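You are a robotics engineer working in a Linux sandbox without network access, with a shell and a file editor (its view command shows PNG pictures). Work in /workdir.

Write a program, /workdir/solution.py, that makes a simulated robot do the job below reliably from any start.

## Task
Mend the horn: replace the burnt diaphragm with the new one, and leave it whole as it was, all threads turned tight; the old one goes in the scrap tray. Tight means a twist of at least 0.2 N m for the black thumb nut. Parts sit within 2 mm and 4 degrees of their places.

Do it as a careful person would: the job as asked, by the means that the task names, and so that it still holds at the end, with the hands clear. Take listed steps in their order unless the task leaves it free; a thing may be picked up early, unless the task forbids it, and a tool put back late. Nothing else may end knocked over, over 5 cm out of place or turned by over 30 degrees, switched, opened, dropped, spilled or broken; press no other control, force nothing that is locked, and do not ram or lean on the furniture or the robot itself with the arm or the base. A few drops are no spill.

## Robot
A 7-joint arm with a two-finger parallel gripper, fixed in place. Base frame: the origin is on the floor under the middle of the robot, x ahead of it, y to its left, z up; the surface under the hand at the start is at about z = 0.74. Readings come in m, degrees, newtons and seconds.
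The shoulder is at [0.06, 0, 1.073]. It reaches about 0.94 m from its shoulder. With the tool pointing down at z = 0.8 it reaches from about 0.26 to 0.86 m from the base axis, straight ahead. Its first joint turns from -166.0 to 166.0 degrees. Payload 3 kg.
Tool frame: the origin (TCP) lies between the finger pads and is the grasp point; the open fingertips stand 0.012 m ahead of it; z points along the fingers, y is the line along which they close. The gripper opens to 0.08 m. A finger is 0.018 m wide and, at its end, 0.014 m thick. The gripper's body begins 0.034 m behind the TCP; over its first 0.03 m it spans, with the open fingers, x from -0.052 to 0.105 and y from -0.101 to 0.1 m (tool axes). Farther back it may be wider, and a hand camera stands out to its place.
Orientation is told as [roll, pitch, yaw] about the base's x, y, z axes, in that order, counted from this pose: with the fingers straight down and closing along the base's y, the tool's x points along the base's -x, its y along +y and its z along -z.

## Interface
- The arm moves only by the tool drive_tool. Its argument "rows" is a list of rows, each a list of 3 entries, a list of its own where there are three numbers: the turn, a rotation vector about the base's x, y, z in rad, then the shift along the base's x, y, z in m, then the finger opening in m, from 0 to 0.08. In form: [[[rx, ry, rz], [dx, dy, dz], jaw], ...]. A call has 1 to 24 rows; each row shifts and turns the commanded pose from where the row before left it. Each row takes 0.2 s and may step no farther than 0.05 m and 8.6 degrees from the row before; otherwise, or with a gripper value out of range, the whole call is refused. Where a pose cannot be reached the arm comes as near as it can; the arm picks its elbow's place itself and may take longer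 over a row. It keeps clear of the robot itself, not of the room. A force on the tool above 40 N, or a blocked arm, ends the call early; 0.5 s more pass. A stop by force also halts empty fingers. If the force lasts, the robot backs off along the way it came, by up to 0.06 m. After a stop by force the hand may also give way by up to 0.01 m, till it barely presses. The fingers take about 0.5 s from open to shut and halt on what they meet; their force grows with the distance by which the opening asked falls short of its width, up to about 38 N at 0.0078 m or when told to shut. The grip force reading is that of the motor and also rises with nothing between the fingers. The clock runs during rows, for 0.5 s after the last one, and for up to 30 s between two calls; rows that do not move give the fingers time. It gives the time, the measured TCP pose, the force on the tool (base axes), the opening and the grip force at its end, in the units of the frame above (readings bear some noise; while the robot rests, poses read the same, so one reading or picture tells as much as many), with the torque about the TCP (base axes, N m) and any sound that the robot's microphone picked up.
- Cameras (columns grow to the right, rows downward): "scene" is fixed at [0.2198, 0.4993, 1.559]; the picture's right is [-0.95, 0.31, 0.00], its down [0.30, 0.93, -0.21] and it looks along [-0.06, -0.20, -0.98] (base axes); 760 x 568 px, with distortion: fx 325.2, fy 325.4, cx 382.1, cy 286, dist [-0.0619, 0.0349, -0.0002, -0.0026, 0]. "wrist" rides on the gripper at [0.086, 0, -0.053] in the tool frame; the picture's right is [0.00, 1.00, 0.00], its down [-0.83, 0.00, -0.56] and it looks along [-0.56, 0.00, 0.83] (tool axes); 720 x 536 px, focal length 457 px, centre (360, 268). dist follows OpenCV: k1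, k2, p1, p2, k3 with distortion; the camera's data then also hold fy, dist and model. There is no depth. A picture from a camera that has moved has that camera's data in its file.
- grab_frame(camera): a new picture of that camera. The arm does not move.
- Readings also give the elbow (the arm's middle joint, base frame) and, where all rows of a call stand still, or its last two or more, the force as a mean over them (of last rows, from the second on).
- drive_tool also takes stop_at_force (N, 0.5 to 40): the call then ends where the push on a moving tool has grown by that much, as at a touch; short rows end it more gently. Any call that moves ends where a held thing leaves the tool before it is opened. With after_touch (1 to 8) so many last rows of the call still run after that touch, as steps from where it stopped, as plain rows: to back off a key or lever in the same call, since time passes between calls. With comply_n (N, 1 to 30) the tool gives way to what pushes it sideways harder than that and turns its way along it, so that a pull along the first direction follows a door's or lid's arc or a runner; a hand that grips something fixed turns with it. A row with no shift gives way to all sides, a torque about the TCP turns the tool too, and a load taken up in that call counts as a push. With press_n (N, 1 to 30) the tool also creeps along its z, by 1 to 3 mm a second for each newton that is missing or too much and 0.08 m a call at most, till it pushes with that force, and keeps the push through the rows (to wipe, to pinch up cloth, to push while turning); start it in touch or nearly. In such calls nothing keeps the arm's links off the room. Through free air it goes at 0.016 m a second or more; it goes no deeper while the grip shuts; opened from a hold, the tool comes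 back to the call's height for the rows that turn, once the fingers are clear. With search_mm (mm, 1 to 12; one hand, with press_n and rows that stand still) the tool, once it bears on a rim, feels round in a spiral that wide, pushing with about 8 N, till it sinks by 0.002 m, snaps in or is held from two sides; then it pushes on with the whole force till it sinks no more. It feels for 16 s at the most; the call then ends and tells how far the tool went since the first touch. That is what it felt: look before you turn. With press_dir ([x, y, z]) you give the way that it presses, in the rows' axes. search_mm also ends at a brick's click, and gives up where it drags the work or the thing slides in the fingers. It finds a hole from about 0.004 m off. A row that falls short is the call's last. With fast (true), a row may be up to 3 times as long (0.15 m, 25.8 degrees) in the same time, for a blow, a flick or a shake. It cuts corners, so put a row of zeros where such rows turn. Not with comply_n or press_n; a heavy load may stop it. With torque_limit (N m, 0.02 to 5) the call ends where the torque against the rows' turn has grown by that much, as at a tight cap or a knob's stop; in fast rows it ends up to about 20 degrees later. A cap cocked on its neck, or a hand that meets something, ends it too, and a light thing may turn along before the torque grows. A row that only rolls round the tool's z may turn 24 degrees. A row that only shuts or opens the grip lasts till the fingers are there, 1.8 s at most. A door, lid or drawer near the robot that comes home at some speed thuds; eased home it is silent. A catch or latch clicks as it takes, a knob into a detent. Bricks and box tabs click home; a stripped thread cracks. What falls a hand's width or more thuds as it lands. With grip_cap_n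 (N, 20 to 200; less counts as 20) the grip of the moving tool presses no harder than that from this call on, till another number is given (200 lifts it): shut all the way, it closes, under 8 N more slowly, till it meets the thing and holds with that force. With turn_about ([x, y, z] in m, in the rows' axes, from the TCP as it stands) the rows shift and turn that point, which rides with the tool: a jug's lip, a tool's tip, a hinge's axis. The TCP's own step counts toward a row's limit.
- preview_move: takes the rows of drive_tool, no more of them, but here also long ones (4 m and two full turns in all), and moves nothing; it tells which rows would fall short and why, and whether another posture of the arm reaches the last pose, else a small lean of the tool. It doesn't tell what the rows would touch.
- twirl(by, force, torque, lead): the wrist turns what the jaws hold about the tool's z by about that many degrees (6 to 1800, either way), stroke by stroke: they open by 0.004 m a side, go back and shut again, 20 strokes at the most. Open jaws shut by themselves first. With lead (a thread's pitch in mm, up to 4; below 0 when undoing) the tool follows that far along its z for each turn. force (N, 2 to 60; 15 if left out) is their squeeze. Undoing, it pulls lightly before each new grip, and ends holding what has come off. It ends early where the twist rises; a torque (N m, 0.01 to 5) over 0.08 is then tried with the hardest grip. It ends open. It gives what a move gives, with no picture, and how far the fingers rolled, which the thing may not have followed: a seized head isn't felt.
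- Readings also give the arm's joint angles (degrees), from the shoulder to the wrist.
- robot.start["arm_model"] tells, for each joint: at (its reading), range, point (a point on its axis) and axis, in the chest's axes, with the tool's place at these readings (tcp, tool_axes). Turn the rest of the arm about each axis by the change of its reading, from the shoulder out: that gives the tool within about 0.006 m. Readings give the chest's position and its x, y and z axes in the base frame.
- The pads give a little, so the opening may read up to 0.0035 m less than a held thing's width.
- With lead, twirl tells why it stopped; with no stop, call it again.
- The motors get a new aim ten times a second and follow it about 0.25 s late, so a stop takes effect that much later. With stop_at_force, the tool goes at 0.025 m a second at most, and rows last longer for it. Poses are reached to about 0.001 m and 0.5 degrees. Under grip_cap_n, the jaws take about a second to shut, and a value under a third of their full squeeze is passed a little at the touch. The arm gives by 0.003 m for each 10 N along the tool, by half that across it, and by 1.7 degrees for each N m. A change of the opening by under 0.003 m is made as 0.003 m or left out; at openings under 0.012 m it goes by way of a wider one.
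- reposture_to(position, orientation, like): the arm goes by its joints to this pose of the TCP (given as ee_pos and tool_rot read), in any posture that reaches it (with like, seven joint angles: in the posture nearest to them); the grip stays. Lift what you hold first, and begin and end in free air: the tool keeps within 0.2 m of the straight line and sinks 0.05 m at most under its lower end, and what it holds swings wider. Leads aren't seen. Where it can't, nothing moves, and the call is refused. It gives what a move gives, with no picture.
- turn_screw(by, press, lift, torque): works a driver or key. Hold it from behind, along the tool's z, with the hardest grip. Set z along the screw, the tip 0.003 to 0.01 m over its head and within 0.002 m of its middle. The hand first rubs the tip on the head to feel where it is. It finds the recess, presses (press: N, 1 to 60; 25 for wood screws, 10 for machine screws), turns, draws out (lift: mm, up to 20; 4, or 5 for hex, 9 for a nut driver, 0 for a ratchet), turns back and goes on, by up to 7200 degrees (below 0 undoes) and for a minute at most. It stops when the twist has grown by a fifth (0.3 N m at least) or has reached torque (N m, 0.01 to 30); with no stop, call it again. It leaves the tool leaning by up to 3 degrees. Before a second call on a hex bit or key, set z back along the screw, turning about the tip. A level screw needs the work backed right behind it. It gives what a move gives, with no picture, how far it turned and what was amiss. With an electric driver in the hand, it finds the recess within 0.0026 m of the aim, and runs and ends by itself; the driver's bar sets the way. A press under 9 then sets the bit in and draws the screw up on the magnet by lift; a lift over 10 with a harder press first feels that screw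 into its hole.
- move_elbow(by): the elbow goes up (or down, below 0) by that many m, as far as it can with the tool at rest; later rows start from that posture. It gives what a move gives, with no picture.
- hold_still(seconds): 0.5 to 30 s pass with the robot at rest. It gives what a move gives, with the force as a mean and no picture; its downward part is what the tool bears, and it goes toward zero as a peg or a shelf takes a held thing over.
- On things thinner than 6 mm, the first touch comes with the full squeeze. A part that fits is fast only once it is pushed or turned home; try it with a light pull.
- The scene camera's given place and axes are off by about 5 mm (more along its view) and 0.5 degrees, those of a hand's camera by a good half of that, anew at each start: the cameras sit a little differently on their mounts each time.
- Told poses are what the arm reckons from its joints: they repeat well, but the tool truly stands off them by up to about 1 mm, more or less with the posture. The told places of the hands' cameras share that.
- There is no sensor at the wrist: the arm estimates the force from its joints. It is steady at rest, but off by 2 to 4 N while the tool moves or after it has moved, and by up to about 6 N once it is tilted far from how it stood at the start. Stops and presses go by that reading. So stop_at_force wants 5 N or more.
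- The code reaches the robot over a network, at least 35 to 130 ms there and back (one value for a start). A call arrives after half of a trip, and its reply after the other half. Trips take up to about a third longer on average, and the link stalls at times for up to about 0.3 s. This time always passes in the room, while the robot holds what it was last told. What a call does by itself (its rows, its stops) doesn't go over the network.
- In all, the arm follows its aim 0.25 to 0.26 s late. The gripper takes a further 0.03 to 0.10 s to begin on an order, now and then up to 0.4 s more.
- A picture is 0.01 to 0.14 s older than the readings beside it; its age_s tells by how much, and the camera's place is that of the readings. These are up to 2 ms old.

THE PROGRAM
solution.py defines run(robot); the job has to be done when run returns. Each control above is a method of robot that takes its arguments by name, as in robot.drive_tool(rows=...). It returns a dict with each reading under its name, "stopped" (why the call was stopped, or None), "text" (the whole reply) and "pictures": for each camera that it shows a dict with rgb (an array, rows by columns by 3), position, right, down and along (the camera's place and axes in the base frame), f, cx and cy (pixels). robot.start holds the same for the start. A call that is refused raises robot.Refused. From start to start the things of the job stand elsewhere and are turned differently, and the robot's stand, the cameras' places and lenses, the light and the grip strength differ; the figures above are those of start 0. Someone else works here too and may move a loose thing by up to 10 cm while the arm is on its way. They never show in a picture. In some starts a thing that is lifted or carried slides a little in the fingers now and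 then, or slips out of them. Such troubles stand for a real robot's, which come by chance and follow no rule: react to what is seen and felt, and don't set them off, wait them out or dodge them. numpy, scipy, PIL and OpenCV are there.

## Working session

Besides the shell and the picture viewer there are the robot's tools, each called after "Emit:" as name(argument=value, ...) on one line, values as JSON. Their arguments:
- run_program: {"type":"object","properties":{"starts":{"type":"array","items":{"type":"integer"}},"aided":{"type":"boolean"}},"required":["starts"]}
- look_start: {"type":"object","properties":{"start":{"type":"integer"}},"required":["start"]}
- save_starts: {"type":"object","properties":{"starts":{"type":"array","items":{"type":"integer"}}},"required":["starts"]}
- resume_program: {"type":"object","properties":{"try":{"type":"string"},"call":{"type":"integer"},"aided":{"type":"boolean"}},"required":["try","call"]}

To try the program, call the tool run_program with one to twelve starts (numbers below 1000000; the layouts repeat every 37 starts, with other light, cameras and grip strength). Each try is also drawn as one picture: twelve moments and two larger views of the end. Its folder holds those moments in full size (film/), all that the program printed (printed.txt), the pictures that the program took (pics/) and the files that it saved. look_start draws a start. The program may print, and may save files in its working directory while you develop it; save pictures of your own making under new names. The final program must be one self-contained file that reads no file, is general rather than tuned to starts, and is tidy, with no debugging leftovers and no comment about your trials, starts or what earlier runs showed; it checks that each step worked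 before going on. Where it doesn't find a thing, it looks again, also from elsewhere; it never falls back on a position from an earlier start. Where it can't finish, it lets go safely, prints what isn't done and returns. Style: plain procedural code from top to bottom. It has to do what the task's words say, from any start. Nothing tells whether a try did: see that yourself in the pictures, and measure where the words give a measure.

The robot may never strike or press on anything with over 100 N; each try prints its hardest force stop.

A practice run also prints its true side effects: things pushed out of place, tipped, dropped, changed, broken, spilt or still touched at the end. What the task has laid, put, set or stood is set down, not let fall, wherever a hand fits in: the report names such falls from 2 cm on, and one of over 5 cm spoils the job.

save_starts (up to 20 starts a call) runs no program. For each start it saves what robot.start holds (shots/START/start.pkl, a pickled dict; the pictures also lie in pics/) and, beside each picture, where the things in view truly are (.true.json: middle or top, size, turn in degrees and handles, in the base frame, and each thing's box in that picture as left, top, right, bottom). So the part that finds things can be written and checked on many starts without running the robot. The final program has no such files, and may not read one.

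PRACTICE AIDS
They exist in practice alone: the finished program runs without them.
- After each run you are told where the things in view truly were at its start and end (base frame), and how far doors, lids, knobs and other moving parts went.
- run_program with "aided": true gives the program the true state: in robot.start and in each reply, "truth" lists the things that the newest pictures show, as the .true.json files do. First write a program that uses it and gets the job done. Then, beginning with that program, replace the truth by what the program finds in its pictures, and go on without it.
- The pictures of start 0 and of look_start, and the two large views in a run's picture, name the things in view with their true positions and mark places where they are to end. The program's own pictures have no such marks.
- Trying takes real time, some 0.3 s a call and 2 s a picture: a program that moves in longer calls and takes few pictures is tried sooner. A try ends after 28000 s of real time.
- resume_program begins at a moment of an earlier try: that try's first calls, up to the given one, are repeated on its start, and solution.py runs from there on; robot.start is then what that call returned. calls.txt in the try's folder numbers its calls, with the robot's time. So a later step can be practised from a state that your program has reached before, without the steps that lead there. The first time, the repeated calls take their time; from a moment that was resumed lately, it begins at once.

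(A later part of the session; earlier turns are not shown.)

Emit:
run_program(starts=[206,212,213,214,215,216,217,218], aided=true)

```text
start 206: the program ran to its end; ended at 1221 s after 545 calls; force stops 0; side effects: none; picture: runs/032_start206/film.png
truly, at the start (base frame, m): horn driver middle [0.436, 0.336, 0.801], turned 4.0 degrees; diaphragm middle [0.537, 0.493, 0.749], turned 136.0 degrees; driver cover middle [0.436, 0.336, 0.854], turned 4.0 degrees; black thumb nut middle [0.433, 0.382, 0.862], turned 4.0 degrees; black thumb nut middle [0.398, 0.311, 0.862], turned 4.0 degrees; black thumb nut middle [0.477, 0.316, 0.862], turned 4.0 degrees; scrap tray top [0.23, 0.5, 0.744], turned 0.0 degrees; scrap tray middle [0.23, 0.5, 0.752], turned 0.0 degrees
truly, at the end (base frame, m): horn driver middle [0.436, 0.333, 0.801], turned 3.0 degrees; driver cover middle [0.436, 0.333, 0.854], turned 3.0 degrees; black thumb nut middle [0.433, 0.379, 0.862], turned 168.0 degrees; burnt diaphragm middle [0.231, 0.501, 0.753], turned -17.0 degrees; scrap tray top [0.23, 0.5, 0.744], turned 0.0 degrees; scrap tray middle [0.23, 0.5, 0.752], turned 0.0 degrees; blue plug middle [-0.026, 0.489, 0.747], turned 0.0 degrees; blue lead middle [-0.05, 0.364, 0.743]; test speaker middle [-0.05, 0.635, 0.786], turned 0.0 degrees
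The horn is mended.

start 212: the program ran to its end; ended at 1276 s after 565 calls; force stops 0; side effects: none; picture: runs/032_start212/film.png
truly, at the start (base frame, m): horn driver middle [0.493, 0.516, 0.801], turned -20.0 degrees; diaphragm middle [0.509, 0.344, 0.749], turned 101.0 degrees; driver cover middle [0.493, 0.515, 0.854], turned -20.0 degrees; black thumb nut middle [0.508, 0.559, 0.862], turned -20.0 degrees; black thumb nut middle [0.447, 0.507, 0.862], turned -20.0 degrees; black thumb nut middle [0.522, 0.48, 0.862], turned -20.0 degrees; scrap tray top [0.18, 0.55, 0.744], turned 0.0 degrees
truly, at the end (base frame, m): horn driver middle [0.493, 0.517, 0.801], turned -20.0 degrees; driver cover middle [0.493, 0.518, 0.854], turned -20.0 degrees; black thumb nut middle [0.509, 0.56, 0.862], turned -9.0 degrees; black thumb nut middle [0.448, 0.509, 0.862], turned -39.0 degrees; black thumb nut middle [0.522, 0.482, 0.862], turned -45.0 degrees; burnt diaphragm middle [0.181, 0.552, 0.753], turned -23.0 degrees; scrap tray top [0.18, 0.55, 0.744], turned 0.0 degrees; scrap tray middle [0.18, 0.55, 0.752], turned 0.0 degrees; blue plug middle [-0.076, 0.538, 0.747], turned 0.0 degrees; blue lead middle [-0.1, 0.414, 0.743]; blue plug middle [-0.124, 0.538, 0.747], turned 0.0 degrees; test speaker middle [-0.1, 0.685, 0.786], turned 0.0 degrees
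The horn is mended.

start 213: the program ran to its end; ended at 1463 s after 582 calls; force stops 0; side effects: none; picture: runs/032_start213/film.png
truly, at the start (base frame, m): horn driver middle [0.557, 0.574, 0.801], turned -1.0 degrees; diaphragm middle [0.799, 0.455, 0.749], turned 36.0 degrees; driver cover middle [0.557, 0.574, 0.854], turned -1.0 degrees; black thumb nut middle [0.558, 0.62, 0.862], turned -1.0 degrees; black thumb nut middle [0.516, 0.552, 0.862], turned -1.0 degrees; black thumb nut middle [0.596, 0.55, 0.862], turned -1.0 degrees; scrap tray top [0.33, 0.6, 0.744], turned 0.0 degrees; scrap tray middle [0.33, 0.6, 0.752], turned 0.0 degrees
truly, at the end (base frame, m): horn driver middle [0.555, 0.575, 0.801], turned -1.0 degrees; driver cover middle [0.555, 0.576, 0.854], turned -2.0 degrees; black thumb nut middle [0.556, 0.621, 0.862], turned -174.0 degrees; black thumb nut middle [0.515, 0.553, 0.862], turned 152.0 degrees; black thumb nut middle [0.594, 0.551, 0.862], turned -105.0 degrees; burnt diaphragm middle [0.331, 0.6, 0.753], turned -24.0 degrees; scrap tray top [0.33, 0.6, 0.744], turned 0.0 degrees; scrap tray middle [0.33, 0.6, 0.752], turned 0.0 degrees; blue plug middle [0.074, 0.588, 0.747], turned 0.0 degrees; blue lead middle [0.05, 0.464, 0.743]; test speaker middle [0.05, 0.735, 0.786], turned 0.0 degrees
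The horn is mended.

start 214: the program ran to its end; ended at 1326 s after 588 calls; force stops 0; side effects: none; picture: runs/032_start214/film.png
truly, at the start (base frame, m): horn driver middle [0.542, 0.561, 0.801], turned -32.0 degrees; diaphragm middle [0.724, 0.516, 0.749], turned 66.0 degrees; driver cover middle [0.542, 0.561, 0.854], turned -32.0 degrees; black thumb nut middle [0.567, 0.6, 0.862], turned -32.0 degrees; black thumb nut middle [0.497, 0.563, 0.862], turned -32.0 degrees; black thumb nut middle [0.564, 0.521, 0.862], turned -32.0 degrees; scrap tray top [0.33, 0.65, 0.744], turned 0.0 degrees; blue lead middle [0.05, 0.514, 0.743]; blue plug middle [0.074, 0.638, 0.747], turned 0.0 degrees; scrap tray middle [0.33, 0.65, 0.752], turned 0.0 degrees; blue plug middle [0.026, 0.638, 0.747], turned 0.0 degrees; test speaker middle [0.05, 0.785, 0.786], turned 0.0 degrees; yellow plug middle [-0.056, 0.639, 0.747], turned 0.0 degrees
truly, at the end (base frame, m): horn driver middle [0.541, 0.561, 0.801], turned -33.0 degrees; driver cover middle [0.542, 0.562, 0.854], turned -33.0 degrees; black thumb nut middle [0.566, 0.6, 0.862], turned 108.0 degrees; black thumb nut middle [0.496, 0.563, 0.862], turned 112.0 degrees; black thumb nut middle [0.562, 0.52, 0.862], turned 145.0 degrees; burnt diaphragm middle [0.329, 0.651, 0.753], turned 156.0 degrees; scrap tray top [0.33, 0.65, 0.744], turned 0.0 degrees; scrap tray middle [0.33, 0.65, 0.752], turned 0.0 degrees; blue plug middle [0.074, 0.638, 0.747], turned 0.0 degrees; blue lead middle [0.05, 0.514, 0.743]; blue plug middle [0.026, 0.638, 0.747], turned 0.0 degrees; test speaker middle [0.05, 0.785, 0.786], turned 0.0 degrees; horn driver leaflet middle [0.512, 0.866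, 0.873], turned 4.0 degrees
The horn is mended.

start 215: the program ran to its end; ended at 1117 s after 529 calls; force stops 1, the hardest at 40 N; side effects: none; picture: runs/032_start215/film.png
truly, at the start (base frame, m): horn driver middle [0.507, 0.569, 0.801], turned -2.0 degrees; diaphragm middle [0.415, 0.391, 0.749], turned -33.0 degrees; driver cover middle [0.507, 0.569, 0.854], turned -2.0 degrees; black thumb nut middle [0.509, 0.615, 0.862], turned -2.0 degrees; black thumb nut middle [0.466, 0.547, 0.862], turned -2.0 degrees; black thumb nut middle [0.546, 0.544, 0.862], turned -2.0 degrees; scrap tray top [0.23, 0.6, 0.744], turned 0.0 degrees
truly, at the end (base frame, m): horn driver middle [0.511, 0.567, 0.801], turned -4.0 degrees; driver cover middle [0.511, 0.568, 0.854], turned -4.0 degrees; black thumb nut middle [0.514, 0.613, 0.862], turned -150.0 degrees; black thumb nut middle [0.469, 0.547, 0.862], turned 142.0 degrees; black thumb nut middle [0.549, 0.542, 0.862], turned 166.0 degrees; burnt diaphragm middle [0.231, 0.603, 0.753], turned 145.0 degrees; scrap tray top [0.23, 0.6, 0.744], turned 0.0 degrees; scrap tray middle [0.23, 0.6, 0.752], turned 0.0 degrees; blue plug middle [-0.026, 0.588, 0.747], turned 0.0 degrees; blue lead middle [-0.05, 0.464, 0.743]; horn driver leaflet middle [0.385, 0.839, 0.873], turned 3.0 degrees; test speaker middle [-0.05, 0.735, 0.786], turned 0.0 degrees
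The horn is mended.

start 216: the program ran to its end; ended at 1298 s after 576 calls; force stops 0; side effects: none; picture: runs/032_start216/film.png
truly, at the start (base frame, m): horn driver middle [0.438, 0.646, 0.801], turned 18.0 degrees; diaphragm middle [0.63, 0.62, 0.749], turned -179.0 degrees; driver cover middle [0.438, 0.646, 0.854], turned 18.0 degrees; black thumb nut middle [0.424, 0.69, 0.862], turned 18.0 degrees; black thumb nut middle [0.407, 0.612, 0.862], turned 18.0 degrees; black thumb nut middle [0.483, 0.636, 0.862], turned 18.0 degrees; scrap tray top [0.18, 0.7, 0.744], turned 0.0 degrees
truly, at the end (base frame, m): horn driver middle [0.439, 0.648, 0.801], turned 17.0 degrees; driver cover middle [0.439, 0.649, 0.854], turned 17.0 degrees; black thumb nut middle [0.426, 0.692, 0.862], turned 179.0 degrees; black thumb nut middle [0.408, 0.615, 0.862], turned 179.0 degrees; burnt diaphragm middle [0.179, 0.701, 0.753], turned 148.0 degrees; scrap tray top [0.18, 0.7, 0.744], turned 0.0 degrees; scrap tray middle [0.18, 0.7, 0.752], turned 0.0 degrees; blue plug middle [-0.076, 0.688, 0.747], turned 0.0 degrees; horn driver leaflet middle [0.295, 0.925, 0.873], turned 11.0 degrees; blue lead middle [-0.1, 0.564, 0.743]; blue plug middle [-0.124, 0.688, 0.747], turned 0.0 degrees; test speaker middle [-0.1, 0.835, 0.786], turned 0.0 degrees
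The horn is mended.

start 217: the program ran to its end; ended at 1157 s after 564 calls; force stops 0; side effects: none; picture: runs/032_start217/film.png
truly, at the start (base frame, m): horn driver middle [0.666, 0.044, 0.801], turned -26.0 degrees; diaphragm middle [0.748, -0.151, 0.749], turned -36.0 degrees; driver cover middle [0.666, 0.044, 0.854], turned -26.0 degrees; black thumb nut middle [0.686, 0.086, 0.862], turned -26.0 degrees; black thumb nut middle [0.62, 0.042, 0.862], turned -26.0 degrees; black thumb nut middle [0.691, 0.006, 0.862], turned -26.0 degrees; scrap tray top [0.552, 0.226, 0.744], turned -45.0 degrees; scrap tray middle [0.552, 0.226, 0.752], turned -45.0 degrees; blue lead middle [0.257, 0.328, 0.743]; blue plug middle [0.362, 0.4, 0.747], turned -45.0 degrees; blue plug middle [0.328, 0.433, 0.747], turned -45.0 degrees
truly, at the end (base frame, m): horn driver middle [0.665, 0.045, 0.801], turned -26.0 degrees; driver cover middle [0.665, 0.045, 0.854], turned -25.0 degrees; black thumb nut middle [0.685, 0.086, 0.862], turned 160.0 degrees; black thumb nut middle [0.619, 0.041, 0.862], turned 126.0 degrees; black thumb nut middle [0.691, 0.006, 0.862], turned 122.0 degrees; burnt diaphragm middle [0.55, 0.228, 0.753], turned -125.0 degrees; scrap tray top [0.552, 0.226, 0.744], turned -45.0 degrees; scrap tray middle [0.552, 0.226, 0.752], turned -45.0 degrees; blue plug middle [0.362, 0.4, 0.747], turned -45.0 degrees; horn driver leaflet middle [0.773, 0.279, 0.873], turned -44.0 degrees; blue lead middle [0.257, 0.328, 0.743]; blue plug middle [0.328, 0.433, 0.747], turned -45.0 degrees; test speaker middle [0.449, 0.52, 0.786], turned -45.0 degrees
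Setback: the new diaphragm slipped out of the fingers.
The horn is mended.

start 218: the program ran to its end; ended at 1505 s after 626 calls; force stops 0; side effects: none; picture: runs/032_start218/film.png
truly, at the start (base frame, m): horn driver middle [0.43, 0.374, 0.801], turned 18.0 degrees; diaphragm middle [0.525, 0.529, 0.749], turned 90.0 degrees; driver cover middle [0.43, 0.374, 0.854], turned 18.0 degrees; black thumb nut middle [0.416, 0.417, 0.862], turned 18.0 degrees; black thumb nut middle [0.399, 0.34, 0.862], turned 18.0 degrees; black thumb nut middle [0.475, 0.364, 0.862], turned 18.0 degrees; scrap tray top [0.23, 0.5, 0.744], turned 0.0 degrees
truly, at the end (base frame, m): horn driver middle [0.428, 0.372, 0.801], turned 18.0 degrees; driver cover middle [0.429, 0.372, 0.854], turned 18.0 degrees; black thumb nut middle [0.414, 0.416, 0.862], turned 160.0 degrees; black thumb nut middle [0.397, 0.338, 0.862], turned 145.0 degrees; black thumb nut middle [0.473, 0.362, 0.862], turned 163.0 degrees; burnt diaphragm middle [0.229, 0.501, 0.753], turned 154.0 degrees; scrap tray top [0.23, 0.5, 0.744], turned 0.0 degrees; scrap tray middle [0.23, 0.5, 0.752], turned 0.0 degrees; blue plug middle [-0.026, 0.488, 0.747], turned 0.0 degrees; blue lead middle [-0.05, 0.364, 0.743]; horn driver leaflet middle [0.378, 0.706, 0.873], turned 5.0 degrees; blue plug middle [-0.074, 0.488, 0.747], turned 0.0 degrees; test speaker middle [-0.05, 0.635, 0.786], turned 0.0 degrees
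The horn is mended.
```

```bash
cd /workdir; wc -l src/*.py; cat src/build.sh; cat src/exp.sh; grep 'passed its limit' runs/032_start215/log.txt | cut -c1-300
```

```text
  163 src/1_head.py
  131 src/2_motion.py
  253 src/3_vision.py
  292 src/4_scene.py
  600 src/5_parts.py
   92 src/6_main.py
   42 src/dbg.py
   23 src/survey_test.py
 1596 total
cd /workdir/src; cat 1_head.py dbg.py 2_motion.py 3_vision.py 4_scene.py 5_parts.py 6_main.py > ../solution.py; python3 -m py_compile ../solution.py
cd /workdir/src; python3 - "$1" <<'P'
import sys
s=''.join(open(f).read() for f in '1_head.py dbg.py 2_motion.py 3_vision.py 4_scene.py 5_parts.py 6_main.py'.split())
s=s.replace('    hook(robot)\n','    hook(robot)\n    if experiment(): return\n')
open('../solution.py','w').write(s+'\n\n'+open('/workdir/dev/'+sys.argv[1]).read())
P
python3 -m py_compile ../solution.py
   drive 3 {} t526.0 p[0.6513, 0.4289, 0.7778] r[0.2, -0.1, 46.1] F[-0.7, 0.9, 1.5] T[-0.1, -0.21, 0.1] w0.0166 g51 J[42, 55, -8, 78, 9, 47, -15] stopped in row 2: the force on the tool passed its limit at 40 N (the readings are from after the stop); the commanded pose is now the measured one 
```

```bash
cd /workdir; cat src/1_head.py src/dbg.py src/2_motion.py
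```

```text
"""Mend the horn driver.

Undo the three thumb nuts, lift the cover, put the burnt diaphragm in the scrap tray, seat the new
one, put the cover back and turn the nuts tight. Parts are found by fitting their outlines to
pictures. Lengths are in m, angles in rad.
"""
from itertools import chain
from types import SimpleNamespace

import cv2
import numpy as np
from scipy import ndimage
from scipy.spatial.transform import Rotation

# ---------------------------------------------------------------- the robot and the parts

DEG = np.pi / 180
UP = np.array([0.0, 0.0, 1.0])
DOWN = np.diag([-1.0, 1.0, -1.0])       # tool axes with the fingers straight down
SHOULDER = np.array([0.06, 0.0, 1.073])
UPPER_ARM, FOREARM = 0.3265, 0.3925
CAMERA = np.array([0.086, 0.0, -0.054])  # wrist camera and its line of sight, tool frame
SIGHT = np.array([-0.5633, 0.0, 0.8263])
HAND_CORNERS = np.array([(-0.052, 0, -0.046), (0.105, 0, -0.056)])  # they bound how far it can pitch
WRIST_RADIUS = 0.052
FINGERTIP = 0.012
NO_LEAN = np.zeros(3)
SIDES = np.arange(-80, 181, 10) * DEG     # the hand's yaws, counted from the arm's bearing
PITCHES = np.arange(-44, 61, 2) * DEG
TRAVEL = 0.185                           # the TCP's height over the bench that clears the horn

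# A shape is a list of upright cylinders (x, y, radius, bottom, top, edges that show), measured
# from the middle of the part's underside. Edges: b bottom rim, t top rim, s sides.
STUDS = [(0.046 * np.cos(a), 0.046 * np.sin(a)) for a in np.array([0, 120, 240]) * DEG]
PLATE, COVER_TOP, STUD_TOP, PEG_TOP = 0.092, 0.114, 0.123, 0.136
BODY = [(0, 0, 0.088, 0, 0.0047, "t"), (0, 0, 0.057, 0.05, 0.086, "")]
PLATE_RIM = [(0, 0, 0.0555, 0.086, PLATE, "t")]
BOSS = [(0, 0, 0.0184, PLATE, 0.0981, "bts")]
NUT = [(0, 0, 0.01277, 0.0052, 0.016, "bts"), (0, 0, 0.0028, 0.016, 0.016, "t")]
COLLAR = [(0, 0, 0.009, 0, 0.0052, "bs"), (0, 0, 0.004, 0, 0, "b")]
RING = [(0, 0, 0.029, 0, 0.0113, "bts"), (0, 0, 0.019, 0.012, 0.012, "t")]
DOME = [(0, 0, 0.006, 0.012, 0.018, ""), (0, 0, 0.019, 0, 0, "b")]
COVER = [(0, 0, 0.0558, 0, 0.0214, "bts"), (0, 0, 0.0084, 0.022, 0.0429, "bts")]
HOLES = [(x, y, 0.0037, 0.022, 0.022, "t") for x, y in STUDS]
TRAY_SIZE, TRAY_RIM, TRAY_FLOOR = (0.13, 0.11), 0.025, 0.004
THREAD_PITCH, HALF_TURNS = 0.001, 13     # a nut is this many half turns down its stud
TIGHT = 0.28                             # the twist to be felt on a nut, N m

S = SimpleNamespace()                    # what is known of the robot and the bench


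class Part(SimpleNamespace):
    """A loose part; two parts are never the same, however alike."""
    __eq__ = object.__eq__


class Trouble(Exception):
    """A step did not work; it may be tried again."""


class Misfit(Trouble):
    """The part in the hand or the horn is not as it was taken to be."""


def new_part(name, shape, width, waist, grip, opening, seat):
    """A loose part. It is this wide at its waist, where the fingers hold it; grip is the TCP's
    height over its underside then, and seat its place on the horn."""
    return Part(name=name, shape=shape, radius=shape[0][2], width=width, waist=waist, grip=grip, opening=opening,
                seat=np.array(seat), pos=None, rot=np.eye(3), spot=None, mounted=True, lost=False)


# ---------------------------------------------------------------- geometry

def turn(vector):
    return Rotation.from_rotvec(vector).as_matrix()


def swing(a, b):
    """The shortest rotation vector that takes the unit vector a to b."""
    axis = np.cross(a, b)
    size = np.linalg.norm(axis)
    return axis * np.arctan2(size, a @ b) / size if size > 1e-9 else np.zeros(3)


def wrap(angle, period=2 * np.pi):
    return (angle + period / 2) % period - period / 2


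def heading(angle):
    return np.array([np.cos(angle), np.sin(angle), 0.0])


def azimuth(vector):
    return np.arctan2(vector[1], vector[0])


def bearing(point):
    return azimuth(point - SHOULDER)


def apart(a, b):
    """The level distance between points."""
    return np.linalg.norm((a - b)[..., :2], axis=-1)


def at_height(point, z):
    return np.array([point[0], point[1], z])


def tool_axes(yaw, lean):
    """The tool, turned about the upright by yaw and then leant by a level rotation vector."""
    return turn(lean) @ turn(yaw * UP) @ DOWN


def pitched(yaw, pitch):
    """The lean about the line along which the fingers close."""
    return pitch * heading(yaw + 90 * DEG)


def finger_depth(pitch):
    """How far the fingers' lowest corner lies under the TCP."""
    return FINGERTIP * np.cos(pitch) + 0.009 * abs(np.sin(pitch))


def arm_at(pos, axes):
    """The arm for this pose of the tool, with its elbow up: how much farther it could stretch, how far
    its wrist bends down, the roll of its last joint, and points inside its wrist and forearm."""
    back = middle = pos - 0.207 * axes[:, 2]
    for _ in range(3):
        line = middle - SHOULDER
        length, left = np.linalg.norm(line), heading(azimuth(line) + 90 * DEG)
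        dip = np.arccos(min((FOREARM ** 2 + length ** 2 - UPPER_ARM ** 2) / (2 * FOREARM * length), 1)) + 12 * DEG
        forearm = (np.cos(dip) * line + np.sin(dip) * np.cross(left, line)) / length
        across = np.cross(forearm, axes[:, 2])
        axle = across / np.copysign(np.linalg.norm(across), across @ left)
        middle = back + 0.088 * np.cross(axle, axes[:, 2])
    return SimpleNamespace(
        spare=UPPER_ARM + FOREARM - np.linalg.norm(middle - SHOULDER), bend=np.arcsin(across @ left),
        roll=np.arctan2(axle @ axes[:, 0], axle @ axes[:, 1]),
        points=middle + np.array([(0, 0), (0.04, 0), (0.075, 0), (0.075, -0.05), (0.07, -0.1)]) @ [axle, forearm])


def extent(part, rot):
    """The heights of a turned part's lowest and highest points over the middle of its underside."""
    rise, spread = rot[2, 2], np.hypot(*rot[:2, 2])
    heights = [z * rise + r * spread for _, _, radius, *ends, _ in part.shape for z in ends for r in (-radius, radius)]
    return min(heights), max(heights)


def resting(part, point, rot):
    """Where a turned part is when it lies at this point of a level surface."""
    return at_height(point - part.waist * rot[:, 2], point[2] - extent(part, rot)[0])


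def foot_of(part):
    """The point under a part's waist, as low as the part's lowest point."""
    return at_height(part.pos + part.waist * part.rot[:, 2], part.pos[2] + extent(part, part.rot)[0])


def upright(part):
    return not part.lost and part.rot[2, 2] > np.cos(1 * DEG)


import pickle,os
LOG=open('log.txt','w')
def note(*a):
    out=[]
    for v in a:
        if isinstance(v,dict) and 'ee_pos' in v:
            snd=[l for l in v['text'].split('\n') if 'sound' in l or 'heard' in l]
            out.append('t%.1f p%s r%s F%s T%s w%.4f g%.0f J%s %s %s'%(v['time'],v['ee_pos'],v['tool_rot'],v['contact_force'],v['ft_torque'],v['gripper_width'],v['finger_force'],[int(j) for j in v['joint angles']],v['stopped'] or '',snd or ''))
        elif isinstance(v,np.ndarray): out.append(str(np.round(v,4).tolist()))
        elif isinstance(v,float): out.append('%.4g'%v)
        else: out.append(str(v))
    line=' '.join(out); LOG.write(line+'\n'); LOG.flush()
    if line.startswith('=='): dump_state()
D=SimpleNamespace(calls=0,dumps=0,truth=[],fault=None)
def pack():
    d={k:v for k,v in vars(S).items() if k not in ('robot','reading','nuts','cover','old','new','parts','held')}
    return dict(S=d,parts=[dict(vars(p)) for p in S.parts],held=None if S.held is None else [p is S.held for p in S.parts].index(True))
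def unpack(st):
    vars(S).update(st['S'])
    for p,q in zip(S.parts,st['parts']): vars(p).update({k:v for k,v in q.items() if k in ('pos','rot','spot','mounted','lost','strokes')})
    S.held=None if st['held'] is None else S.parts[st['held']]
def dump_state():
    pickle.dump(pack(),open('state_%d.pkl'%D.calls,'wb')); LOG.write(' state call %d\n'%D.calls)
def hook(robot):
    grab=robot.grab_frame; cnt=[0]; PICS=[]
    def g(camera):
        r=grab(camera=camera); cnt[0]+=1; D.calls+=1
        note("    PIC",cnt[0],'held',S.held and S.held.name)
        T=[t for t in r.get('truth',[]) if 'centre' in t and t['name'] in ('horn driver','driver cover','black thumb nut','diaphragm','burnt diaphragm','scrap tray')]
        D.truth=T
        if T: note('      truth',' '.join('%s%s y%d t%d;'%(t['name'].split()[-1 if 'horn' not in t['name'] and 'burnt' not in t['name'] else 0][:4],t['centre'],t['yaw'],t['tilt']) for t in T))
        PICS.append(dict(ee=(S.reading['ee_pos'],S.reading['tool_rot']),cam=S.camera,width=S.width,held=S.held and (S.held.name,S.held_pos,S.held_rot),truth=T,horn=(getattr(S,'horn_pos',None),getattr(S,'horn_rot',None)),mounted=[p.mounted for p in S.parts],pos=[p.pos for p in S.parts],rot=[p.rot for p in S.parts],bench=S.bench,tray=(S.tray_pos,getattr(S,'tray_yaw',0))))
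        pickle.dump(PICS,open('pics.pkl','wb'))
        return r
    def counted(k):
        def f(**kw):
            if k=='drive_tool' and D.fault: kw=D.fault(kw)
            r=getattr(robot,k)(**kw); D.calls+=1; return r
        return f
    class W:
        def __getattr__(s,k): return g if k=='grab_frame' else counted(k) if k in ('drive_tool','twirl','move_elbow','reposture_to','hold_still','preview_move') else getattr(robot,k)
    S.robot=W()
# ---------------------------------------------------------------- moving

def take_reading(reading):
    S.reading = reading
    S.pos, S.width = np.array(reading["ee_pos"]), reading["gripper_width"]
    S.axes = Rotation.from_euler("xyz", reading["tool_rot"], degrees=True).as_matrix() @ DOWN
    S.lean = swing(-UP, S.axes[:, 2])
    rough_yaw = bearing(S.pos) - reading["joint angles"][6] * DEG
    S.yaw = rough_yaw + wrap(azimuth(-turn(-S.lean) @ S.axes[:, 0]) - rough_yaw)
    if S.held is not None and S.width < 0.4 * S.held.width:
        part, S.held = S.held, None
        part.pos, part.rot, part.lost = at_height(S.pos, S.bench), S.axes @ S.held_rot, True
        raise Trouble(f"the {part.name} slipped out of the fingers")
    return reading


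def row(rotation=(0, 0, 0), shift=(0, 0, 0), jaw=None):
    return [[float(v) for v in rotation], [float(v) for v in shift], float(S.jaw if jaw is None else jaw)]


def drive(rows, **options):
    """Run rows; returns why they were stopped, or None."""
    for first in range(0, len(rows), 24):
        batch = rows[first:first + 24]
        reading = S.robot.drive_tool(rows=batch, **options)
        note("   drive", len(batch), options, reading)
        S.jaw = batch[-1][2]
        take_reading(reading)
        if reading["stopped"]:
            return reading["stopped"]
    return None


def path_to(pos, yaw, lean, step):
    """Rows from the present pose to another; they swing round the robot, not across it."""
    start, end = S.pos - SHOULDER, pos - SHOULDER
    sweep = wrap(azimuth(end) - azimuth(start))
    radii = np.hypot(*start[:2]), np.hypot(*end[:2])
    length = np.linalg.norm([sweep * max(radii), radii[1] - radii[0], end[2] - start[2]])
    angle = np.hypot(yaw - S.yaw, np.linalg.norm(lean - S.lean))
    count = int(max(length / step, angle / (7.5 * DEG))) + 1
    poses = [(np.interp(t, (0, 1), radii) * heading(azimuth(start) + t * sweep)
              + t * (end[2] - start[2]) * UP,
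              tool_axes(S.yaw + t * (yaw - S.yaw), S.lean + t * (lean - S.lean)))
             for t in np.linspace(0, 1, count + 1)]
    return [row(Rotation.from_matrix(b[1] @ a[1].T).as_rotvec(), b[0] - a[0]) for a, b in zip(poses, poses[1:])]


def move(pos, yaw=None, lean=None, jaw=None):
    """A move through free air."""
    yaw, lean = S.yaw if yaw is None else yaw, S.lean if lean is None else lean
    S.jaw = S.jaw if jaw is None else jaw
    step = 0.04 if S.held is None else 0.03
    for _ in range(int(abs(yaw - S.yaw) / (100 * DEG))):
        rows = path_to(pos, yaw, lean, step)
        drive(rows[:int(len(rows) * 80 * DEG / max(abs(yaw - S.yaw), 80 * DEG))] + [row()])
        raise_elbow()
    stopped = drive(path_to(pos, yaw, lean, step) + [row()])
    if np.linalg.norm(S.pos - pos) > 0.006:
        raise Trouble(f"the arm fell short: {stopped}")


def line_up(pos, yaw, lean):
    """A move that is corrected until the measured pose agrees."""
    move(pos, yaw, lean)
    for _ in range(4):
        if apart(S.pos, pos) < 0.0004 and np.hypot(yaw - S.yaw, np.linalg.norm(lean - S.lean)) < 0.5 * DEG:
            break
        move(S.pos + 0.6 * (pos - S.pos), S.yaw + 0.6 * (yaw - S.yaw), S.lean + 0.6 * (lean - S.lean))


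def feel_to(pos, force=6, step=0.0025):
    """A slow straight move that ends at a touch; tells whether it did."""
    count = int(np.linalg.norm(pos - S.pos) / step) + 1
    return bool(drive([row(shift=(pos - S.pos) / count)] * count, stop_at_force=force))


def lower_to(pos):
    """Go down where nothing should be in the way."""
    if feel_to(pos, 9, 0.004) and S.pos[2] > pos[2] + 0.002:
        raise Trouble("the hand met something on its way down")


def set_jaw(opening):
    drive([row(jaw=opening)] * 2)


def raise_elbow():
    """Turning the wrist lets the elbow drift sideways; bring it back up."""
    if abs(S.reading["joint angles"][2]) > 25:
        take_reading(S.robot.move_elbow(by=0.3))
        note("   elbow", S.reading)


def lean_to_reach(pos):
    """The least outward lean with which the tool reaches pos."""
    for angle in np.arange(0, 40, 0.25) * DEG:
        lean = pitched(bearing(pos), -angle)
        if arm_at(pos, tool_axes(0, lean)).spare > 0.008:
            break
    return lean


def travel(pos, yaw, lean=NO_LEAN, jaw=None):
    """Go to a pose by way of a height that clears the horn."""
    if apart(S.pos, pos) > 0.02 or abs(yaw - S.yaw) > 20 * DEG:
        level = S.bench + TRAVEL
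        if S.pos[2] < level - 0.005:
            move(at_height(S.pos, level))
        if pos[2] < level - 0.005:
            move(at_height(pos, level), yaw, lean, jaw)
    if pos[2] < S.bench + 0.12 < S.pos[2]:
        move(at_height(pos, S.bench + 0.13), yaw, lean, jaw)
        raise_elbow()
        lower_to(pos)
    else:
        move(pos, yaw, lean, jaw)


def look_at(point, distance, yaw, pitch=0.0):
    """A wrist picture with point in its middle, or as near to that as the arm reaches."""
    lean = pitched(yaw, pitch)
    axes = tool_axes(yaw, lean)
    pos = point - axes @ (CAMERA + distance * SIGHT)
    while arm_at(pos, axes).spare < 0.015 and apart(pos, SHOULDER) > 0.33:
        pos = pos - 0.005 * heading(bearing(pos))
    pos = pos + max(0.33 - apart(pos, SHOULDER), 0) * heading(bearing(pos))
    travel(pos, yaw, lean)
    return wrist_view()
```

```bash
cd /workdir; cat src/3_vision.py
```

```text
# ---------------------------------------------------------------- seeing

def make_view(picture):
    """A camera model with the picture's colours and edges."""
    left, _, right = np.linalg.svd(np.array([picture[k] for k in ("right", "down", "along")]).T)
    log = np.log(picture["rgb"].astype(np.float32) + 12)
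    smooth = cv2.GaussianBlur(log, (0, 0), 1.0)
    return SimpleNamespace(
        eye=np.array(picture["position"], float), axes=left @ right, dist=picture.get("dist"),
        focal=np.array([picture["f"], picture.get("fy", picture["f"])]),
        centre=np.array([picture["cx"], picture["cy"]]) - 0.5, log=log,
        dx=cv2.Sobel(smooth, -1, 1, 0, scale=1 / 8), dy=cv2.Sobel(smooth, -1, 0, 1, scale=1 / 8),
        clear=np.ones(log.shape[:2], np.uint8))


def corrected(view, error):
    """The view with its camera shifted and turned by six small numbers, in its own axes."""
    return SimpleNamespace(**{**vars(view), "eye": view.eye + view.axes @ error[:3],
                              "axes": view.axes @ turn(error[3:])})


def project(view, points):
    q = (points - view.eye) @ view.axes
    flat = q[..., :2] / np.maximum(q[..., 2:], 1e-3)
    if view.dist is not None:
        k1, k2, p1, p2, k3 = view.dist
        x, y = np.moveaxis(np.clip(flat, -1.6, 1.6), -1, 0)
        r2 = x * x + y * y
        gain = 1 + r2 * (k1 + r2 * (k2 + r2 * k3))
        flat = np.stack([x * gain + 2 * p1 * x * y + p2 * (r2 + 2 * x * x),
                         y * gain + p1 * (r2 + 2 * y * y) + 2 * p2 * x * y], -1)
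    return np.clip(flat * view.focal + view.centre, -5000, 5000)


def sample(image, pixels):
    """The image's values at a list or a grid of pixels; zero outside of it."""
    if pixels.ndim == 2:
        return sample(image, pixels[None])[0]
    return cv2.remap(image, pixels.astype(np.float32), None, cv2.INTER_LINEAR)


def hidden_by(view, solids):
    """The view with what lies behind these convex sets of points masked out."""
    clear = view.clear.copy()
    for points in solids:
        cv2.fillConvexPoly(clear, cv2.convexHull(project(view, points).astype(np.int32)), 0)
    return SimpleNamespace(**{**vars(view), "clear": clear})


def rim(radius, z, count=32):
    a = np.linspace(0, 2 * np.pi, count, endpoint=False)
    return np.stack([radius * np.cos(a), radius * np.sin(a), np.full(count, z)], 1)


def wrist_view():
    """A new picture from the hand, placed by the tool's pose, with the fingers masked out."""
    picture = S.robot.grab_frame(camera="wrist")["pictures"]["wrist"]
    view = corrected(make_view({**picture, "position": S.pos + S.axes @ CAMERA}), S.camera)
    half = S.width / 2
    pad = [(half - 0.001, 0.014), (half + 0.016, 0.014), (half + 0.018, -0.011), (half - 0.001, -0.011)]
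    link = [(half + 0.002, -0.008), (half + 0.018, -0.004), (half + 0.04, -0.034), (half + 0.012, -0.034)]
    fingers = [np.array([(x, side * y, z) for x in (-0.011, 0.011) for y, z in piece])
               for side in (-1, 1) for piece in (pad, link)]
    return hidden_by(view, [S.pos + points @ S.axes.T for points in fingers])


def past_held(view):
    """The view with the part in the hand masked out."""
    if S.held is None:
        return view
    pos, rot = S.pos + S.axes @ S.held_pos, S.axes @ S.held_rot
    radius, bottom, top = S.held.shape[0][2:5]
    points = np.vstack([rim(radius + 0.002, bottom - 0.002), rim(radius + 0.002, top + 0.002)])
    return hidden_by(view, [pos + points @ rot.T])


def outline(shape, eye):
    """The points on a shape's edges that show from eye, with their tangents."""
    points, tangents = [], []
    for x, y, radius, bottom, top, edges in shape:
        for z in [z for edge, z in (("b", bottom), ("t", top)) if edge in edges]:
            ring = rim(radius, z, max(24, int(radius / 0.0003)))
            points.append(ring + [x, y, 0])
            tangents.append(np.cross(UP, ring) / radius)
        away = np.hypot(eye[0] - x, eye[1] - y)
        if "s" in edges and away > 1.2 * radius:
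            levels = np.arange(bottom + 0.0015, top - 0.001, 0.0015)
            for side in (-1, 1):
                angle = azimuth(eye - [x, y, 0]) + side * np.arccos(radius / away)
                points.append([x, y, 0] + radius * heading(angle) + levels[:, None] * UP)
                tangents.append(np.tile(UP, (len(levels), 1)))
    points, tangents = np.vstack(points), np.vstack(tangents)
    ray = eye - points
    shows = np.ones(len(points), bool)
    for x, y, radius, bottom, top, _ in shape:
        if top > bottom:
            ends = (np.array([[bottom + 2e-4], [top - 2e-4]]) - points[:, 2]) / (ray[:, 2] + 1e-9)
            first, last = np.clip(np.sort(ends, axis=0), 0, 1)
            off = points[:, :2] - [x, y]
            t = np.clip(-(off * ray[:, :2]).sum(1) / (ray[:, :2] ** 2).sum(1), first, last)
            miss = np.linalg.norm(off + t[:, None] * ray[:, :2], axis=1)
            shows &= (last <= first) | (miss > radius - 2e-4)
    return points[shows], tangents[shows]


def drawn(view, shape, pos, rot):
    """The points of a shape's outline that are in view, with their pixels and the outline's normals there."""
    points, tangents = outline(shape, (view.eye - pos) @ rot)
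    pixels = project(view, pos + points @ rot.T)
    step = project(view, pos + (points + 1e-4 * tangents) @ rot.T) - pixels
    normals = step[:, ::-1] * [1, -1] / (np.linalg.norm(step, axis=1)[:, None] + 1e-9)
    seen = sample(view.clear, pixels) > 0
    return points[seen], pixels[seen], normals[seen]


def nearest_edges(view, pixels, normals, reach):
    """For each pixel, the best edge within reach along its normal, and how clear that edge is."""
    steps = np.arange(-reach - 1, reach + 1.01, 0.5)
    line = pixels[:, None] + steps[:, None] * normals[:, None]
    dx, dy = sample(view.dx, line), sample(view.dy, line)
    nx, ny = normals[:, None, :1], normals[:, None, 1:]
    across, along = ((dx * nx + dy * ny) ** 2).mean(2), ((dy * nx - dx * ny) ** 2).mean(2)
    clarity = np.maximum(across - along, 0) / (across + along + 0.02 ** 2)
    power = np.sqrt(across)
    peak = (power[:, 2:-2] >= power[:, 1:-3]) & (power[:, 2:-2] >= power[:, 3:-1])
    merit = peak * (clarity * power ** 0.3 * np.exp(-0.5 * (steps / reach) ** 2))[:, 2:-2]
    i, j = np.arange(len(pixels)), merit.argmax(1) + 2
    before, top, after = power[i, j - 2], power[i, j], power[i, j + 2]
    fine = np.clip(0.5 * (after - before) / np.maximum(2 * top - before - after, 1e-6), -0.5, 0.5)
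    return pixels + (steps[j] + fine)[:, None] * normals, clarity[i, j] * (merit.max(1) > 0)


def fit(views, shape, pos, rot, give, camera_give=0.0, pivot=0.0, reach=10):
    """Fit a shape's outline to pictures, starting from a pose.

    give tells how far the pose may be off: three shifts and three turns, in the shape's axes,
    about the point pivot over its underside. The score is the share of the outline that was seen.
    """
    give = np.concatenate([give, np.broadcast_to(camera_give, 6)])
    free = np.flatnonzero(give)

    def placed(x):
        new_rot = rot @ turn(x[3:6])
        return pos + rot @ (x[:3] + pivot * UP) - pivot * new_rot[:, 2], new_rot

    def misses(x, matches):
        p, r = placed(x)
        return np.concatenate([((project(corrected(view, x[6:]), p + points @ r.T) - edges) * normals).sum(1)
                               for view, points, normals, edges, _ in matches])

    x = np.zeros(12)
    for span in (reach, 0.6 * reach, 0.4 * reach, 3, 2, 2):
        span = max(2, round(span))
        p, r = placed(x)
        matches = []
        for view in views:
            moved = corrected(view, x[6:])
            points, pixels, normals = drawn(moved, shape, p, r)
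            if len(points) >= 20:
                matches.append((view, points, normals, *nearest_edges(moved, pixels, normals, span)))
        if not matches:
            return SimpleNamespace(pos=pos, rot=rot, camera=np.zeros(6), score=0.0, count=0)
        clarity = np.concatenate([match[4] for match in matches])
        miss = misses(x, matches)
        slopes = np.stack([misses(x + 1e-3 * give * (np.arange(12) == i), matches) - miss for i in free], 1) / 1e-3
        change = np.zeros(len(free))
        for _ in range(6):
            weight = 0.3 * clarity / (1 + ((miss + slopes @ change) / (0.3 * span)) ** 2)
            change = np.linalg.solve(slopes.T @ (weight[:, None] * slopes) + np.eye(len(free)),
                                     -slopes.T @ (weight * miss) - x[free] / give[free])
        x[free] += change * give[free]
    p, r = placed(x)
    score = np.mean(clarity * (np.abs(misses(x, matches)) < 1.5))
    return SimpleNamespace(pos=p, rot=r, camera=x[6:], score=float(score), count=len(clarity))


def level_grid(centre, span, cell):
    """A square of points round centre, at its height; rows run along y, columns along x."""
    steps = np.arange(-round(span / cell), round(span / cell) + 1) * cell
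    x, y = np.meshgrid(steps, steps)
    return centre + np.stack([x, y, 0 * x], -1)


def from_above(view, grid):
    """The picture's log colours at the grid's points, and where it shows them."""
    pixels = project(view, grid)
    return sample(view.log, pixels), sample(view.clear, pixels) > 0


def circle_votes(view, grid, cell, radius):
    """How well a level circle round each of the grid's points lies on edges."""
    colours, seen = from_above(view, grid)
    colours = cv2.GaussianBlur(colours, (0, 0), 0.7)
    seen = ndimage.binary_erosion(seen, iterations=3)
    dx, dy = cv2.Sobel(colours, -1, 1, 0, scale=1 / 8), cv2.Sobel(colours, -1, 0, 1, scale=1 / 8)
    weight = seen / ((dx * dx + dy * dy).mean(2) + 0.025 ** 2)
    x, y, _ = np.moveaxis(level_grid(np.zeros(3), radius + 3 * cell, cell), -1, 0)
    ring = np.exp(-0.5 * ((np.hypot(x, y) - radius) / (0.7 * cell)) ** 2)
    ring, angle = ring / ring.sum(), 2 * np.arctan2(y, x)
    return (cv2.filter2D((dx * dx - dy * dy).mean(2) * weight, -1, ring * np.cos(angle))
            + cv2.filter2D((2 * dx * dy).mean(2) * weight, -1, ring * np.sin(angle)))


def peaks(votes, gap, count):
    """The indices of the highest local maxima, best first."""
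    found = np.argwhere((votes == ndimage.maximum_filter(votes, 2 * gap + 1)) & (votes > 0))
    return sorted(map(tuple, found), key=lambda index: -votes[index])[:count]


def likely_poses(views, shape, centre, span, cell, count):
    """Upright poses within span of centre where the shape's top rims lie on edges, best first."""
    grid = level_grid(centre, span + shape[0][2] + 4 * cell, cell)
    rims = [(x, y, radius, top) for x, y, radius, _, top, edges in shape if "t" in edges and radius > 2 * cell]
    votes = {(radius, z): sum(circle_votes(view, grid + z * UP, cell, radius) for view in views)
             for radius, z in {r[2:] for r in rims}}
    yaws = np.arange(0, 120 if any(r[0] for r in rims) else 1, 4) * DEG
    best, best_yaw = np.zeros(grid.shape[:2]), np.zeros(grid.shape[:2])
    for yaw in yaws:
        total = 0
        for x, y, radius, z in rims:
            shift = np.round(turn(yaw * UP) @ [x, y, 0] / cell).astype(int)
            total = total + np.roll(votes[radius, z], (-shift[1], -shift[0]), (0, 1)) * radius ** 0.3
        best_yaw[total > best] = yaw
        best = np.maximum(best, total)
    best[apart(grid, centre) > span] = 0
    return [(grid[i], turn(best_yaw[i] * UP)) for i in peaks(best, round(0.012 / cell), count)]


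def best_fits(views, shape, poses, shifts, give, pivot):
    """Try each pose at each shift, and fit the shape from the few that lie best on edges."""
    grains, starts = [], []
    for view in views:
        xx, yy, xy = (view.dx ** 2).mean(2), (view.dy ** 2).mean(2), (view.dx * view.dy).mean(2)
        grains.append(cv2.GaussianBlur(np.dstack([xx - yy, 2 * xy]) / (xx + yy + 0.02 ** 2)[..., None], (0, 0), 1.2))
    for pos, rot in poses:
        votes = np.zeros(len(shifts))
        for view, grain in zip(views, grains):
            _, pixels, normals = drawn(view, shape, pos, rot)
            if len(pixels) >= 20:
                moves = project(view, pos + shifts) - project(view, pos)
                x, y = normals[::3].T
                along = sample(grain, pixels[::3] + moves[:, None]) * np.stack([x * x - y * y, 2 * x * y], 1)
                votes += along.sum(2).mean(1)
        starts.append((votes.max(), pos + shifts[votes.argmax()], rot))
    starts.sort(key=lambda start: -start[0])
    return [fit(views, shape, pos, rot, give, pivot=pivot, reach=4) for _, pos, rot in starts[:4 * len(views)]]


def raised(shape, offset):
    return [(x + offset[0], y + offset[1], radius, bottom + offset[2], top + offset[2], edges)
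            for x, y, radius, bottom, top, edges in shape]
```

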